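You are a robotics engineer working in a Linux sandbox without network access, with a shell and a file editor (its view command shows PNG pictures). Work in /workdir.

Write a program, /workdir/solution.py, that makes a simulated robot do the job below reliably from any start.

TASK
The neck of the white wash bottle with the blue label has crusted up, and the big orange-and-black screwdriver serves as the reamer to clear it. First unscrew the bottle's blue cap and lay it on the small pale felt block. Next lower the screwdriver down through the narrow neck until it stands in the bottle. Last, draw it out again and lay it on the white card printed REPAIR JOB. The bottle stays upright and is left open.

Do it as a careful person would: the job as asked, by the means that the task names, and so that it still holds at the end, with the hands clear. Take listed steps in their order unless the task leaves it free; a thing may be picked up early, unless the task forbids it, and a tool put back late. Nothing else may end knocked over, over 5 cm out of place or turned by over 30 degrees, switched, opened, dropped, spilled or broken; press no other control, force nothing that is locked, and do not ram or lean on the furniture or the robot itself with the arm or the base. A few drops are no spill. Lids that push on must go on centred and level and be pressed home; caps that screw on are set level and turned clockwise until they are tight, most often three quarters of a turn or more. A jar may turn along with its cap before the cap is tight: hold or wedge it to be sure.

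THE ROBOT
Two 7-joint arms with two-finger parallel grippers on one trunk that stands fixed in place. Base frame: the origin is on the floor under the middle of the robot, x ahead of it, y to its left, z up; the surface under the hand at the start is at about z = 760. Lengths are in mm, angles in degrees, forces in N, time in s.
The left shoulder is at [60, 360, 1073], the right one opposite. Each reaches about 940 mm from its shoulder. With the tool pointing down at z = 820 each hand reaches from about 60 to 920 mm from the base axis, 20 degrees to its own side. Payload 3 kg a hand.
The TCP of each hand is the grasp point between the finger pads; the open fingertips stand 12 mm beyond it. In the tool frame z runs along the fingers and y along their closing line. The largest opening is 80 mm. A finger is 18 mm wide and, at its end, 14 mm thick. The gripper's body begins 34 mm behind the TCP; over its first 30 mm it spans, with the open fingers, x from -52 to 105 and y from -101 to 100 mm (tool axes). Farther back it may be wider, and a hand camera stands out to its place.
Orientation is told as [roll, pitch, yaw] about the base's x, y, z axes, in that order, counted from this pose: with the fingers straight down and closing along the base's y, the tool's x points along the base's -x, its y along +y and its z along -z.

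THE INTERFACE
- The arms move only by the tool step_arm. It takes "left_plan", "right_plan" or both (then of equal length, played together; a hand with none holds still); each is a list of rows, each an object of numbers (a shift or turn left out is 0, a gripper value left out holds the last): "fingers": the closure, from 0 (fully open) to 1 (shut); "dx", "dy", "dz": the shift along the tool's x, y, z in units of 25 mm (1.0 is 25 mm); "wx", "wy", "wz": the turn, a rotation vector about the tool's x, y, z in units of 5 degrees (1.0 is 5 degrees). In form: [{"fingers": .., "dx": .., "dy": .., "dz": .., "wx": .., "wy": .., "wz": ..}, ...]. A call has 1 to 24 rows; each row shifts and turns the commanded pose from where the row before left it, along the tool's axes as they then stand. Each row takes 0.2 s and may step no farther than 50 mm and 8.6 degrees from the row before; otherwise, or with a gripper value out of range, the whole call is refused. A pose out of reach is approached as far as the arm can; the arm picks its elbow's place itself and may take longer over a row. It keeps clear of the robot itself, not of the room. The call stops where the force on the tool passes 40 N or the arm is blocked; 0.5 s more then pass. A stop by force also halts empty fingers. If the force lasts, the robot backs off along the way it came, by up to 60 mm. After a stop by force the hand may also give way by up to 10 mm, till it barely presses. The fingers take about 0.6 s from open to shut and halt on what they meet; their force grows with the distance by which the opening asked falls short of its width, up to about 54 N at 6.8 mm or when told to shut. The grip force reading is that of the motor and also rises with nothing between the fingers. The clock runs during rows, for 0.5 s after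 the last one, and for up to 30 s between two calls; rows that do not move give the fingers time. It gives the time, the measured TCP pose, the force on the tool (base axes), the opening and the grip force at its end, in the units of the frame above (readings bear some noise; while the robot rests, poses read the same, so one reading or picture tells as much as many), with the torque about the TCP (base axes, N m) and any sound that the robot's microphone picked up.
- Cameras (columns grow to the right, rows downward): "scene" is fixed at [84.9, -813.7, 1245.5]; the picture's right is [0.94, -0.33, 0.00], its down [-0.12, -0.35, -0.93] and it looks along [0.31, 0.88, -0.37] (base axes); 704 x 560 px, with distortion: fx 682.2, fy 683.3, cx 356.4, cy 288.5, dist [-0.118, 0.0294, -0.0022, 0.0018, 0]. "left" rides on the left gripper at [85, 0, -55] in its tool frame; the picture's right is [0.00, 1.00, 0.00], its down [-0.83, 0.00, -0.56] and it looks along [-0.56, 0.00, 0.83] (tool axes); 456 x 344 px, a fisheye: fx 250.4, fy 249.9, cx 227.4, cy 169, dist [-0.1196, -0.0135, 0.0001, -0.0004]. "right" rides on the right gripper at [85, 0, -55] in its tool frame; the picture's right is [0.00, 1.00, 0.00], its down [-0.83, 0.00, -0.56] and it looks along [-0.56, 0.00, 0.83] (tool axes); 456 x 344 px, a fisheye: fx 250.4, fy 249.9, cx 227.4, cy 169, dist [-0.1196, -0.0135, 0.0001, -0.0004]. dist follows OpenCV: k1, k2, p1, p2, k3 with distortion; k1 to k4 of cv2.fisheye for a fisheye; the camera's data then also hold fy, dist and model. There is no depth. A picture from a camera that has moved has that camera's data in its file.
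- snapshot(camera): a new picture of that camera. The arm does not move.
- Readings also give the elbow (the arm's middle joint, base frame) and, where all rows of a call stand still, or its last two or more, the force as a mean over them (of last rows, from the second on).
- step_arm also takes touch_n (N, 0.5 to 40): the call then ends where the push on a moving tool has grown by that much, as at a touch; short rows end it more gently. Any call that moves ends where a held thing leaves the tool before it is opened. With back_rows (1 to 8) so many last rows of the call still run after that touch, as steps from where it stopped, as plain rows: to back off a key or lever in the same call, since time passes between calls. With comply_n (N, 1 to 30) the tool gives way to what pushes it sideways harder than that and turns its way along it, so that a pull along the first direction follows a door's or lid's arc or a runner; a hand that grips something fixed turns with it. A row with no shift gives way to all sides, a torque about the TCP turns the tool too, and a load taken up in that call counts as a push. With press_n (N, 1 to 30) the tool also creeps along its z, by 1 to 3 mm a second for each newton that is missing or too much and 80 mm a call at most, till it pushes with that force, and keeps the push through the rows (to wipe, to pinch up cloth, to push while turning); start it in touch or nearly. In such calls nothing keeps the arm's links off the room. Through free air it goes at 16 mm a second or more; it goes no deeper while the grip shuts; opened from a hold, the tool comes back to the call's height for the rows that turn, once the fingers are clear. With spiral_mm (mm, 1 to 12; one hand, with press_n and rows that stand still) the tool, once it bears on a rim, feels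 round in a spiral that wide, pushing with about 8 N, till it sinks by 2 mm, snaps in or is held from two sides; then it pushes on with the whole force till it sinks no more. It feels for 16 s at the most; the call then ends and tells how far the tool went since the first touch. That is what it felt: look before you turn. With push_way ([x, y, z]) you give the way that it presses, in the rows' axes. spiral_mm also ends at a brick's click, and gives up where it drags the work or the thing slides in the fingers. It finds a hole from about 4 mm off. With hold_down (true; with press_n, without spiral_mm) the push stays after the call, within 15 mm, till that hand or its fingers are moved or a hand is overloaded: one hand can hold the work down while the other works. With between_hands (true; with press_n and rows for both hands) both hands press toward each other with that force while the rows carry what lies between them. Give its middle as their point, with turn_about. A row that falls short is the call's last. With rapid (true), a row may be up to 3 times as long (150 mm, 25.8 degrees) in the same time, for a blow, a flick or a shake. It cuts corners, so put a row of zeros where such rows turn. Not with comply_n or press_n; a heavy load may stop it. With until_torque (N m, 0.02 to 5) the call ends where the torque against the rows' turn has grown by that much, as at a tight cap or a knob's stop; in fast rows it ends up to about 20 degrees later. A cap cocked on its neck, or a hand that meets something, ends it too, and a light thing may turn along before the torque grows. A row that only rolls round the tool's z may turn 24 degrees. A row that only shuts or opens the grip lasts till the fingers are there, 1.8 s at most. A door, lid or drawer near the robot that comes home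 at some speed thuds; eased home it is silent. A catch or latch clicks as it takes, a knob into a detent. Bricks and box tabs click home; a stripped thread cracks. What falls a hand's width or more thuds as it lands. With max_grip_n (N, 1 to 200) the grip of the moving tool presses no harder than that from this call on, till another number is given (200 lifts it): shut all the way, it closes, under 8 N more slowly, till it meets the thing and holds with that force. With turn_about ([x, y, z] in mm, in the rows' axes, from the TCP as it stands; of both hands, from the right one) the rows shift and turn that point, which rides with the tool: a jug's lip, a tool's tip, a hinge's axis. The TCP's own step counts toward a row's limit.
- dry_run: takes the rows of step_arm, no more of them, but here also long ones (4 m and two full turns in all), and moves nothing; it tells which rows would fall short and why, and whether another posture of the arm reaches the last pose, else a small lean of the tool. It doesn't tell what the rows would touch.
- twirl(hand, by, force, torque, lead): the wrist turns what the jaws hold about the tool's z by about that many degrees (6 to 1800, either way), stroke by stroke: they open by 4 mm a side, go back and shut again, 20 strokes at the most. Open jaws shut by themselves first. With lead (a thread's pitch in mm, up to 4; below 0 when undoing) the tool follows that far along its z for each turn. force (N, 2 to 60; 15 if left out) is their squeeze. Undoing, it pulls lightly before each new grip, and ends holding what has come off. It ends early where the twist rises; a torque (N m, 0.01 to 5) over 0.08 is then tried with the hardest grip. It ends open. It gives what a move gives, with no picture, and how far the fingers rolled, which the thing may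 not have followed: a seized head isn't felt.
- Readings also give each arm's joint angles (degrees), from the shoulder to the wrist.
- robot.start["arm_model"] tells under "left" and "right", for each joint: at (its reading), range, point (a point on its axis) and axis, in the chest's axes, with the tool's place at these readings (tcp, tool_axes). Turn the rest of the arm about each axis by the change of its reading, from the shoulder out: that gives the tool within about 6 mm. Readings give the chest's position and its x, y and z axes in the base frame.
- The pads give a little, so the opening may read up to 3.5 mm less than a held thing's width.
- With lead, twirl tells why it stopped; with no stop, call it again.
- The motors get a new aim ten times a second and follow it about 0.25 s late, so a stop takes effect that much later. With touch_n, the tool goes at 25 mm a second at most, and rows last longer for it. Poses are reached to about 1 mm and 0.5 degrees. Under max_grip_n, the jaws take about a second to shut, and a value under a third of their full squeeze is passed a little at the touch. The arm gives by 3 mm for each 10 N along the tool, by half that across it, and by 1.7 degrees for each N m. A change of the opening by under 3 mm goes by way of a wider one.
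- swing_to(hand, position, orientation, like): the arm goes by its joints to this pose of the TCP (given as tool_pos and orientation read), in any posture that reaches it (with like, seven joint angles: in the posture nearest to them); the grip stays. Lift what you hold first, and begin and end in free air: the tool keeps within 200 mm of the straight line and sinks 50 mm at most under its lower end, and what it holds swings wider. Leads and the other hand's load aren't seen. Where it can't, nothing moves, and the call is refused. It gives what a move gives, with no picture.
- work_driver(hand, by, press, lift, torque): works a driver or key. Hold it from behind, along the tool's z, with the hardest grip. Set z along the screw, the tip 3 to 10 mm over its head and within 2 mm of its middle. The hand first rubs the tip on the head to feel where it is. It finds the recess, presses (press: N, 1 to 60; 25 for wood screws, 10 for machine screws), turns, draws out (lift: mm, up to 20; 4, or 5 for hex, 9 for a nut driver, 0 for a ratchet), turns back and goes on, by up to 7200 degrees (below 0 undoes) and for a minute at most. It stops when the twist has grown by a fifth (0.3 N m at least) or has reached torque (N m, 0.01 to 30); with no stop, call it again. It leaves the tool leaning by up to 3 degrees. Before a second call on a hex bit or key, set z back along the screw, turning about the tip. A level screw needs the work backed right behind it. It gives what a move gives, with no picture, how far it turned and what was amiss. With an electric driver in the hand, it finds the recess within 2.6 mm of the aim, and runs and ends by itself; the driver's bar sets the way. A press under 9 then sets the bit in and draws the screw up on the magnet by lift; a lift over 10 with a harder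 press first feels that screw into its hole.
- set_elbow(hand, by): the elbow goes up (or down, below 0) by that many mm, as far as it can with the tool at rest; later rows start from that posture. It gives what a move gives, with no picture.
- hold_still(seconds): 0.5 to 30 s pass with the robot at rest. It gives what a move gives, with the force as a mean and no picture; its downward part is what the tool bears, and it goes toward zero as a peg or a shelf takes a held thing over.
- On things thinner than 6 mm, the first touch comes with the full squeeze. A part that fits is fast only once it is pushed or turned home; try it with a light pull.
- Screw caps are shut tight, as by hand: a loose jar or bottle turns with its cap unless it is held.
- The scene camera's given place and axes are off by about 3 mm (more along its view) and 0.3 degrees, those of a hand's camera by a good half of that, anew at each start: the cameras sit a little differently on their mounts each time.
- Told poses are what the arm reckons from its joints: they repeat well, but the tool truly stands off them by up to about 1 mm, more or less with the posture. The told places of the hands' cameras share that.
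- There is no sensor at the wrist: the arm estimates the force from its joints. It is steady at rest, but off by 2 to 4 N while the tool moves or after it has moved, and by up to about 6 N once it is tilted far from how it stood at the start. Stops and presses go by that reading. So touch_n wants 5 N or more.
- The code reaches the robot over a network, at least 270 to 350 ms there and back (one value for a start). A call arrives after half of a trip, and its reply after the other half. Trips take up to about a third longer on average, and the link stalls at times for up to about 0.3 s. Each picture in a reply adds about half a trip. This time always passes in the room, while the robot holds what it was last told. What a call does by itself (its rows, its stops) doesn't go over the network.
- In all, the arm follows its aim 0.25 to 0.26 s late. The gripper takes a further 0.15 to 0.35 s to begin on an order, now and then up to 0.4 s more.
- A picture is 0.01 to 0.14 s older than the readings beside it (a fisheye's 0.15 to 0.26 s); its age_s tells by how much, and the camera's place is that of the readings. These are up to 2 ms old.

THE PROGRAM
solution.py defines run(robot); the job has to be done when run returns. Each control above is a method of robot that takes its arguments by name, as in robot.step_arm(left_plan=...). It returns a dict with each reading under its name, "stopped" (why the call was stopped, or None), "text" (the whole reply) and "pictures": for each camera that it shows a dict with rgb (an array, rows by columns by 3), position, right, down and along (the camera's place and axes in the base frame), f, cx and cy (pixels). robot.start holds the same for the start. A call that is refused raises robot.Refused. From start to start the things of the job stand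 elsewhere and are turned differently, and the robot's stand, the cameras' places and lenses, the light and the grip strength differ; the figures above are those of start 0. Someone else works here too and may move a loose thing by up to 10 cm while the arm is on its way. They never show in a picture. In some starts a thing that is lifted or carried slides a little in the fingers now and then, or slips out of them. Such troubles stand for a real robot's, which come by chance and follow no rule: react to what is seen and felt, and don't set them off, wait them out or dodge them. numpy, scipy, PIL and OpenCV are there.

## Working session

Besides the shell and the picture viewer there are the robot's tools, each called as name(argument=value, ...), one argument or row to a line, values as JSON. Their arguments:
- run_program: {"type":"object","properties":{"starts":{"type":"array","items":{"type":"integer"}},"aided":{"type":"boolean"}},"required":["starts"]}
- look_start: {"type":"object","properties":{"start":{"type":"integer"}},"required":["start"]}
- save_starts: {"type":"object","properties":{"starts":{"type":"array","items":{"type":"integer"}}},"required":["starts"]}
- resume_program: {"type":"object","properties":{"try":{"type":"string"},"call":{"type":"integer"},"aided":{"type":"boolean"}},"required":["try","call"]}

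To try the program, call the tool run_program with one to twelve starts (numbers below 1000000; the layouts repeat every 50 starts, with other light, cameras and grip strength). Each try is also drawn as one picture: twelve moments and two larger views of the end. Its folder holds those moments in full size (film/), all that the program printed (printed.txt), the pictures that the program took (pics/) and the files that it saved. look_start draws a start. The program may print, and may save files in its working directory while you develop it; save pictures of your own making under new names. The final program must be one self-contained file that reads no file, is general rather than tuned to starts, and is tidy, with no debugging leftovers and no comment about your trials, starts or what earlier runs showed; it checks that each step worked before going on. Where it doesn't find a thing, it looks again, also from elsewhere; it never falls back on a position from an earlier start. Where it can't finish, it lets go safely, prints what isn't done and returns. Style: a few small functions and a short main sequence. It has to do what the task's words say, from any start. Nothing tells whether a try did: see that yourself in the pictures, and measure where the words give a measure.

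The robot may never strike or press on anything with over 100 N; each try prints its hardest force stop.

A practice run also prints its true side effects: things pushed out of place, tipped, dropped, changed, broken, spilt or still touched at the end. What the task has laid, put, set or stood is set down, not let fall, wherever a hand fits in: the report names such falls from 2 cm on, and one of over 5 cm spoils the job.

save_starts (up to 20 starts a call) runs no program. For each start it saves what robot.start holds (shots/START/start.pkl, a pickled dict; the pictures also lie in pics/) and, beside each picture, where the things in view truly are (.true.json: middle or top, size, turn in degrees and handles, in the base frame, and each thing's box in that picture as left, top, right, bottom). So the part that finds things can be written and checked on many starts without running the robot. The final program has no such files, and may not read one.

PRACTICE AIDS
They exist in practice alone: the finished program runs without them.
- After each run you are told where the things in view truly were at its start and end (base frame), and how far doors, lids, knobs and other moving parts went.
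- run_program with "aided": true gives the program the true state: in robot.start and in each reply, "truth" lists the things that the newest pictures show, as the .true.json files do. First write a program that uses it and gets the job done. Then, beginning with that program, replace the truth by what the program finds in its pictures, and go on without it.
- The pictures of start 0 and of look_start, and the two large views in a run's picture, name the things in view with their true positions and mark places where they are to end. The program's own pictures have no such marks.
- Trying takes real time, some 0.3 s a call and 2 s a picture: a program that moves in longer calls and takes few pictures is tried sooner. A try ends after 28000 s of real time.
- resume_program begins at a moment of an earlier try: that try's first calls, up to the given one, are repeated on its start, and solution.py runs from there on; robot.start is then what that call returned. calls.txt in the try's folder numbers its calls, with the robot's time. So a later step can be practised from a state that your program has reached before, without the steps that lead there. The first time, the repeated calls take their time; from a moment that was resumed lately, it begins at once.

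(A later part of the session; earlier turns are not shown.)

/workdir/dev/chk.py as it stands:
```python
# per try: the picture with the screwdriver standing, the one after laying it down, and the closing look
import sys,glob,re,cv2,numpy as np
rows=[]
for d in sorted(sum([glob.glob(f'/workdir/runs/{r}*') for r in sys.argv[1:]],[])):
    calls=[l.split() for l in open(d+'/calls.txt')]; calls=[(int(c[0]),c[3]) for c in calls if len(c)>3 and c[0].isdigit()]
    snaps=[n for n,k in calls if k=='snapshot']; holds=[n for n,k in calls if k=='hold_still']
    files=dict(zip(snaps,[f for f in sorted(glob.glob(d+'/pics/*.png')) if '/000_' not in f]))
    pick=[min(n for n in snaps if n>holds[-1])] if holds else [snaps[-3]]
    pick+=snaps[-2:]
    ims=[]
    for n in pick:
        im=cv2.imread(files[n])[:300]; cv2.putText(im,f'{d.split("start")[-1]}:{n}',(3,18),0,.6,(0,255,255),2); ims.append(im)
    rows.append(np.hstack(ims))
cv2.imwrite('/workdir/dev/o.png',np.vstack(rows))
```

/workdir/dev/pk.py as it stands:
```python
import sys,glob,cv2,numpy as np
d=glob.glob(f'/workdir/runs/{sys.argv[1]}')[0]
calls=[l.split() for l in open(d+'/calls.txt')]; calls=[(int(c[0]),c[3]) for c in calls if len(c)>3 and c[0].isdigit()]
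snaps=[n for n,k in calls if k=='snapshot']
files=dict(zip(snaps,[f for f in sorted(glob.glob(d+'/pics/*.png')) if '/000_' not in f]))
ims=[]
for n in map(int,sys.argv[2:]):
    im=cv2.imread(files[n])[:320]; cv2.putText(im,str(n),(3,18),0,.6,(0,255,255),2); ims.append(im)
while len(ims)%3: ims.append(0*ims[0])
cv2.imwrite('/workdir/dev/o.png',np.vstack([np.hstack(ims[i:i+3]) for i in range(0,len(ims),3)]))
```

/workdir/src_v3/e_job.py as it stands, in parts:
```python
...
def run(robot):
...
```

run_program(
  starts=[248,249],
  aided=false,
)

```text
start 248: the program ran to its end; ended at 246 s after 112 calls; force stops 0; side effects: none; picture: runs/044_start248/film.png
truly, at the start (base frame, mm): board wash bottle middle [297.0, -19.0, 839.0], turned 15.0 degrees; felt polishing block middle [289.0, 158.0, 772.0], turned 100.0 degrees; cross screwdriver middle [353.0, 273.0, 775.0], turned 91.0 degrees; wash bottle top [297.0, -19.0, 764.0], turned 15.0 degrees; index card middle [406.0, -44.0, 761.0], turned 2.0 degrees; ultrasonic bath lid middle [579.0, 120.0, 883.0], turned to -0.0 degrees (shut 0.0, open 105.0); curing box lid middle [580.0, 390.0, 836.0], turned to -0.0 degrees (shut 0.0, open 105.0); steel ultrasonic bath middle [580.0, 120.0, 820.0], turned 90.0 degrees; curing box key middle [516.0, 360.0, 785.0], slid to -0.0 (shut 0.0, open 2.0); white UV curing box middle [580.0, 390.0, 794.0], turned 90.0 degrees; ultrasonic bath key middle [526.0, 90.0, 787.0], slid to -0.0 (shut 0.0, open 2.0); blue screen heater middle [580.0, -150.0, 800.0], turned 90.0 degrees; clear glass guard middle [425.0, 400.0, 769.0], turned 87.0 degrees; gold phone middle [425.0, 400.0, 764.0], turned 87.0 degrees; mics drawer middle [727.0,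 -393.0, 944.0], slid to 0.0 (shut 0.0, open 95.0); screen heater key middle [503.0, -180.0, 788.0], slid to -0.0 (shut 0.0, open 2.0)
truly, at the end (base frame, mm): board wash bottle middle [296.0, -21.0, 839.0], turned 14.0 degrees; felt polishing block middle [289.0, 158.0, 772.0], turned 100.0 degrees; cross screwdriver middle [387.0, -46.0, 778.0], turned -166.0 degrees; wash bottle top [296.0, -21.0, 764.0], turned 14.0 degrees; index card middle [405.0, -44.0, 761.0], turned 2.0 degrees; ports drawer middle [727.0, -476.0, 944.0], slid to 0.0 (shut 0.0, open 95.0); mics drawer middle [727.0, -393.0, 944.0], slid to 0.0 (shut 0.0, open 95.0)
truly, parts that move: ultrasonic bath lid turns from 0 (shut) to 105 (open) degrees: -0 at the start, -0 to -0 on the way, -0 at the end; curing box lid turns from 0 (shut) to 105 (open) degrees: -0 at the start, -0 to -0 on the way, -0 at the end; curing box key slides from 0 (shut) to 2 (open) mm: -0 at the start, -0 to -0 on the way, -0 at the end; ultrasonic bath key slides from 0 (shut) to 2 (open) mm: -0 at the start, -0 to -0 on the way, -0 at the end; mics drawer slides from 0 (shut) to 95 (open) mm: 0 at the start, 0 to 0 on the way, 0 at the end; screen heater key slides from 0 (shut) to 2 (open) mm: -0 at the start, -0 to -0 on the way, -0 at the end; ports drawer slides from 0 (shut) to 95 (open) mm: 0 at the start, 0 to 0 on the way, 0 at the end; top bench drawer slides from 0 (shut) to 360 (open) mm: 0 at the start, 0 to 0 on the way, 0 at the end
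Done.

start 249: the program ran to its end; ended at 288 s after 125 calls; force stops 0; side effects: none; picture: runs/044_start249/film.png
truly, at the start (base frame, mm): board wash bottle middle [348.0, 49.0, 839.0], turned 47.0 degrees; felt polishing block middle [345.0, 254.0, 772.0], turned 94.0 degrees; cross screwdriver middle [393.0, 153.0, 775.0], turned 175.0 degrees; wash bottle top [348.0, 49.0, 764.0], turned 47.0 degrees; index card middle [336.0, -75.0, 761.0], turned 152.0 degrees; curing box lid middle [580.0, 340.0, 836.0], turned to -0.0 degrees (shut 0.0, open 105.0); ultrasonic bath lid middle [579.0, 70.0, 883.0], turned to -0.0 degrees (shut 0.0, open 105.0); blue bottle cap middle [348.0, 49.0, 913.0], turned 47.0 degrees; curing box key middle [516.0, 310.0, 785.0], slid to -0.0 (shut 0.0, open 2.0); blue screen heater middle [580.0, -200.0, 800.0], turned 90.0 degrees; white UV curing box middle [580.0, 340.0, 794.0], turned 90.0 degrees; blue screen heater plug middle [823.0, -200.0, 860.0], turned -90.0 degrees; clear glass guard middle [425.0, 350.0, 769.0], turned 87.0 degrees; gold phone middle [425.0, 350.0, 764.0], turned 87.0 degrees; steel ultrasonic bath middle [580.0, 70.0, 820.0], turned 90.0 degrees; mics drawer middle [727.0, -443.0, 944.0], slid to 0.0 (shut 0.0, open 95.0)
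truly, at the end (base frame, mm): board wash bottle middle [348.0, 48.0, 839.0], turned 46.0 degrees; felt polishing block middle [345.0, 254.0, 772.0], turned 94.0 degrees; cross screwdriver middle [319.0, -71.0, 775.0], turned 156.0 degrees; wash bottle top [348.0, 48.0, 764.0], turned 46.0 degrees; index card middle [336.0, -75.0, 761.0], turned 152.0 degrees; mics drawer middle [727.0, -443.0, 944.0], slid to 0.0 (shut 0.0, open 95.0); ports drawer middle [727.0, -526.0, 944.0], slid to 0.0 (shut 0.0, open 95.0)
truly, parts that move: curing box lid turns from 0 (shut) to 105 (open) degrees: -0 at the start, -0 to -0 on the way, -0 at the end; ultrasonic bath lid turns from 0 (shut) to 105 (open) degrees: -0 at the start, -0 to -0 on the way, -0 at the end; curing box key slides from 0 (shut) to 2 (open) mm: -0 at the start, -0 to -0 on the way, -0 at the end; mics drawer slides from 0 (shut) to 95 (open) mm: 0 at the start, 0 to 0 on the way, 0 at the end; ultrasonic bath key slides from 0 (shut) to 2 (open) mm: -0 at the start, -0 to -0 on the way, -0 at the end; ports drawer slides from 0 (shut) to 95 (open) mm: 0 at the start, 0 to 0 on the way, 0 at the end; battery charger key slides from 0 (shut) to 2 (open) mm: -0 at the start, -0 to -0 on the way, -0 at the end; screen heater key slides from 0 (shut) to 2 (open) mm: -0 at the start, -0 to -0 on the way, -0 at the end
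While trying to unscrew the cap and lay it on the felt block: the left arm cannot swing: it found no way there; nothing moved.
Done.
```

```bash
cd /workdir && python dev/chk.py 043_start243 043_start244 && ls runs/043_start244 runs/043_start244/film && tail -32 runs/043_start244/calls.txt | tr '\n' ';'
```

```text
runs/043_start244:
calls.txt
film
film.png
pics
printed.txt
solution.py

runs/043_start244/film:
00_0s.png
01_15s.png
02_33s.png
03_43s.png
04_90s.png
05_103s.png
06_123s.png
07_139s.png
08_165s.png
09_188s.png
10_223s.png
11_237s.png
81 178.5 s step_arm;82 180.3 s step_arm;83 181.5 s step_arm;84 183.3 s hold_still;85 183.6 s snapshot;86 187.8 s step_arm;87 190.5 s swing_to;88 193.1 s swing_to;89 194.5 s swing_to;90 194.8 s snapshot;91 197.1 s step_arm;92 197.4 s snapshot;93 199.2 s step_arm;94 202.4 s step_arm;95 204.6 s step_arm;96 206.4 s step_arm;97 209.3 s swing_to;98 211.4 s swing_to;99 211.7 s snapshot;100 213.7 s swing_to;101 214.0 s snapshot;102 216.2 s step_arm;103 220.0 s step_arm;104 221.5 s step_arm;105 222.9 s step_arm;106 224.5 s step_arm;107 224.8 s snapshot;108 227.6 s step_arm;109 230.1 s swing_to;110 231.8 s swing_to;111 232.1 s snapshot;112 237.3 s swing_to;
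```

View /workdir/dev/o.png

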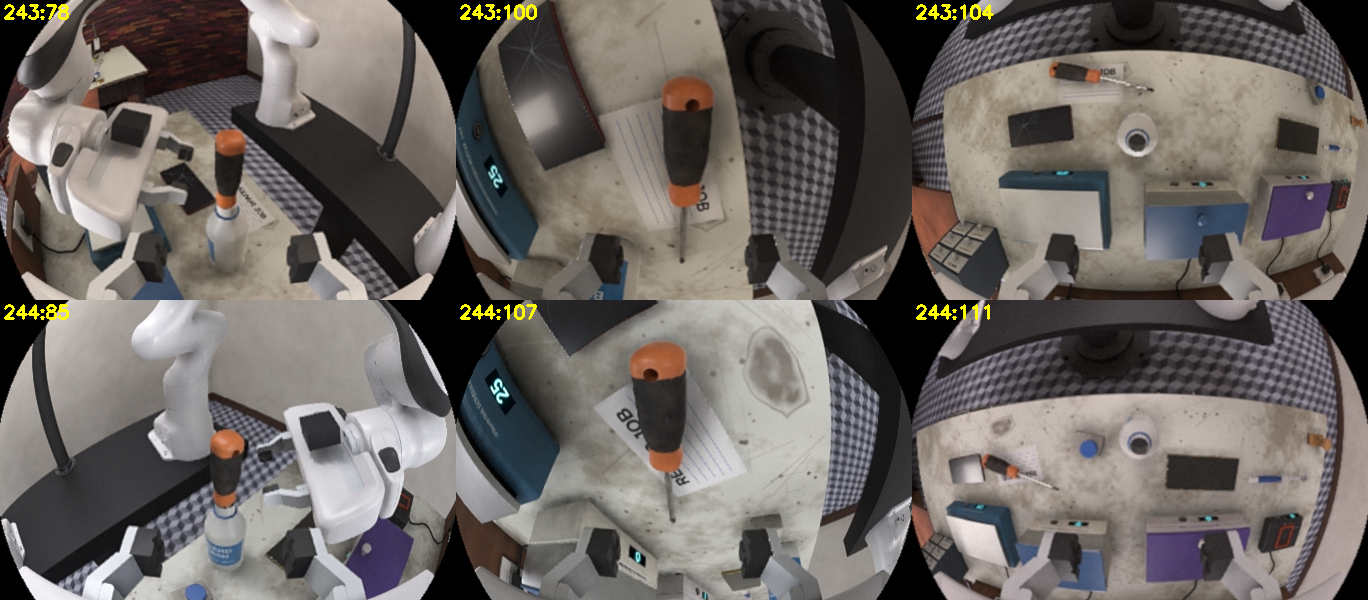

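```bash
cd /workdir && grep snapshot runs/043_start244/calls.txt | awk '{printf "%s ",$1}'; python - <<'E'
import subprocess,cv2,numpy as np
def m(*a):
    subprocess.run(['python','dev/chk.py',*a]); return cv2.imread('dev/o.png')
a=m('043_start224','043_start225','043_start226','043_start239','043_start240','043_start241')
b=m('043_start242','043_start245','043_start246','043_start247','044_start248','044_start249')
for n,im in (('o1',a),('o2',b)): cv2.imwrite(f'dev/{n}.png',cv2.resize(im,None,fx=.75,fy=.75,interpolation=cv2.INTER_AREA))
E
```

```text
3 5 7 11 15 17 19 21 25 35 40 46 52 54 61 63 65 74 75 77 78 85 90 92 99 101 107 111 
```

View /workdir/dev/o1.png

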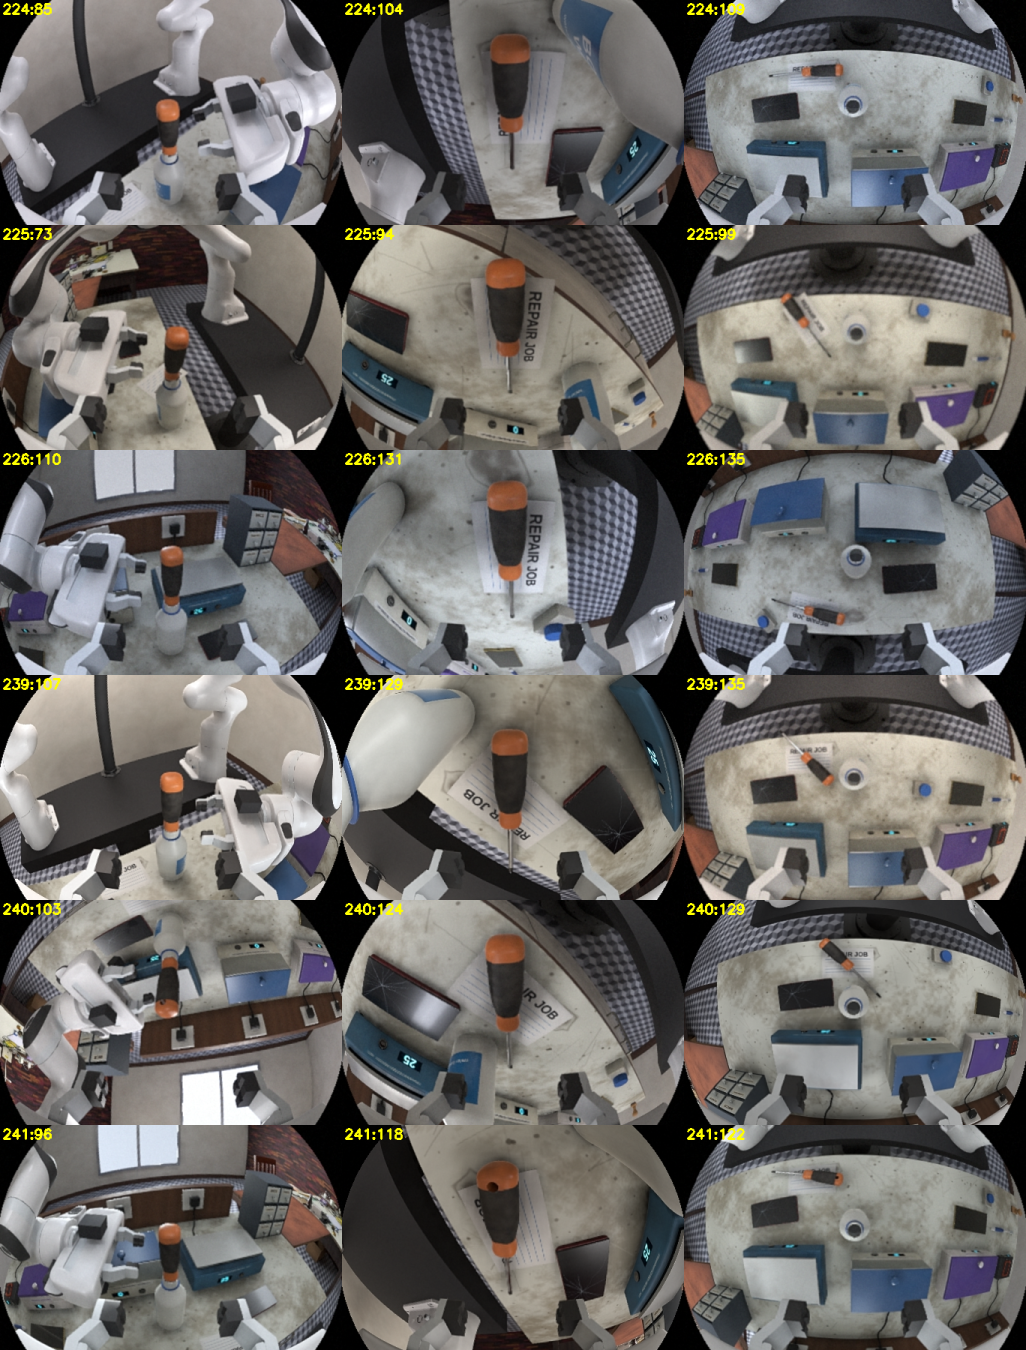

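View /workdir/dev/o2.png

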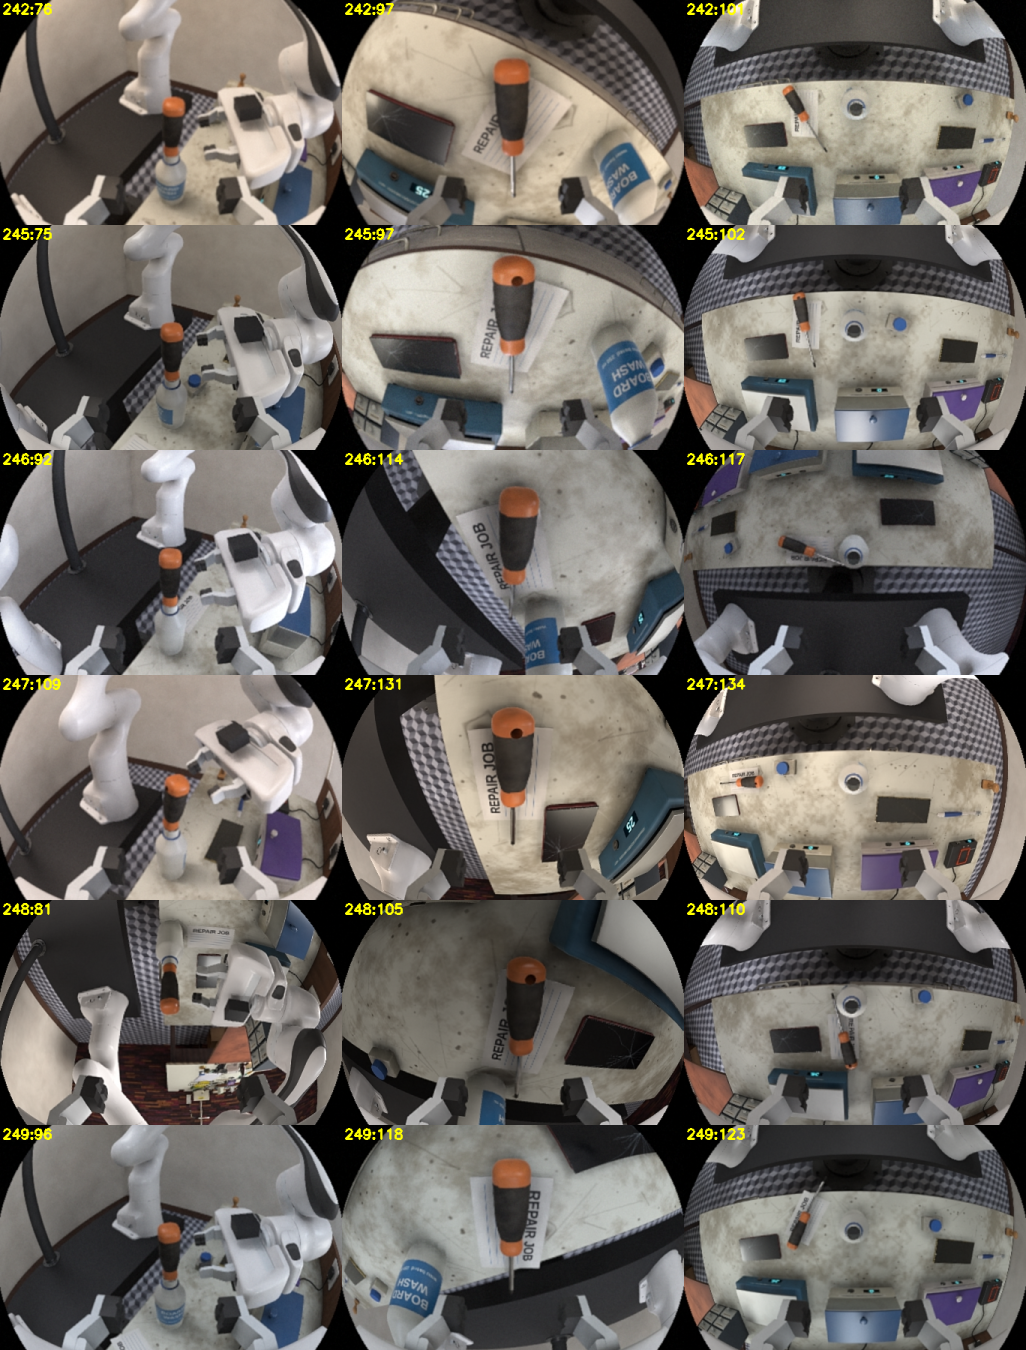

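```bash
cd /workdir && python dev/pk.py 043_start244 52 54 61 && for d in runs/04[0-4]_start*; do grep -h "While" $d/printed.txt | sed "s/.*: \(the\|a\|there\) /\1 /; s/^/${d##*start} /"; done | awk '{k=$0; sub(/^[0-9]+ /,"",k); gsub(/left|right/,"_",k); a[k]=a[k]" "$1} END{for(k in a) print k":"a[k]}'; grep -L '^Done' runs/04[0-4]_start*/printed.txt; md5sum solution.py final_v3.py runs/044_start249/solution.py; grep -nE 'open\(["'"'"']|pickle|truth|DEV|imwrite' solution.py
```

```text
a thing is in the hand's way.: 226
a thing has moved.: 206 210 244
the _ hand fell short: out of reach.: 178
there is no clear way for the _ arm.: 181 181
the _ hand did not get its grip.: 177 202 205 208 216 246 247
the _ arm cannot swing: it found no way there; nothing moved.: 249
the arms cannot get past each other.: 178 217 217
the driver slipped out of the _ hand.: 177 177 204 239 240 241 244
d323ebccb34ebda9cd7178211ca84fab  solution.py
d323ebccb34ebda9cd7178211ca84fab  final_v3.py
d323ebccb34ebda9cd7178211ca84fab  runs/044_start249/solution.py
```

View /workdir/dev/o.png

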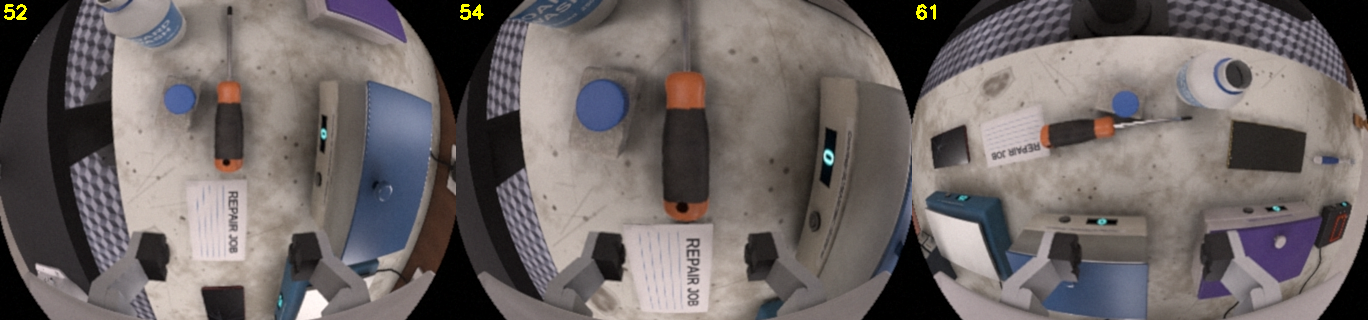

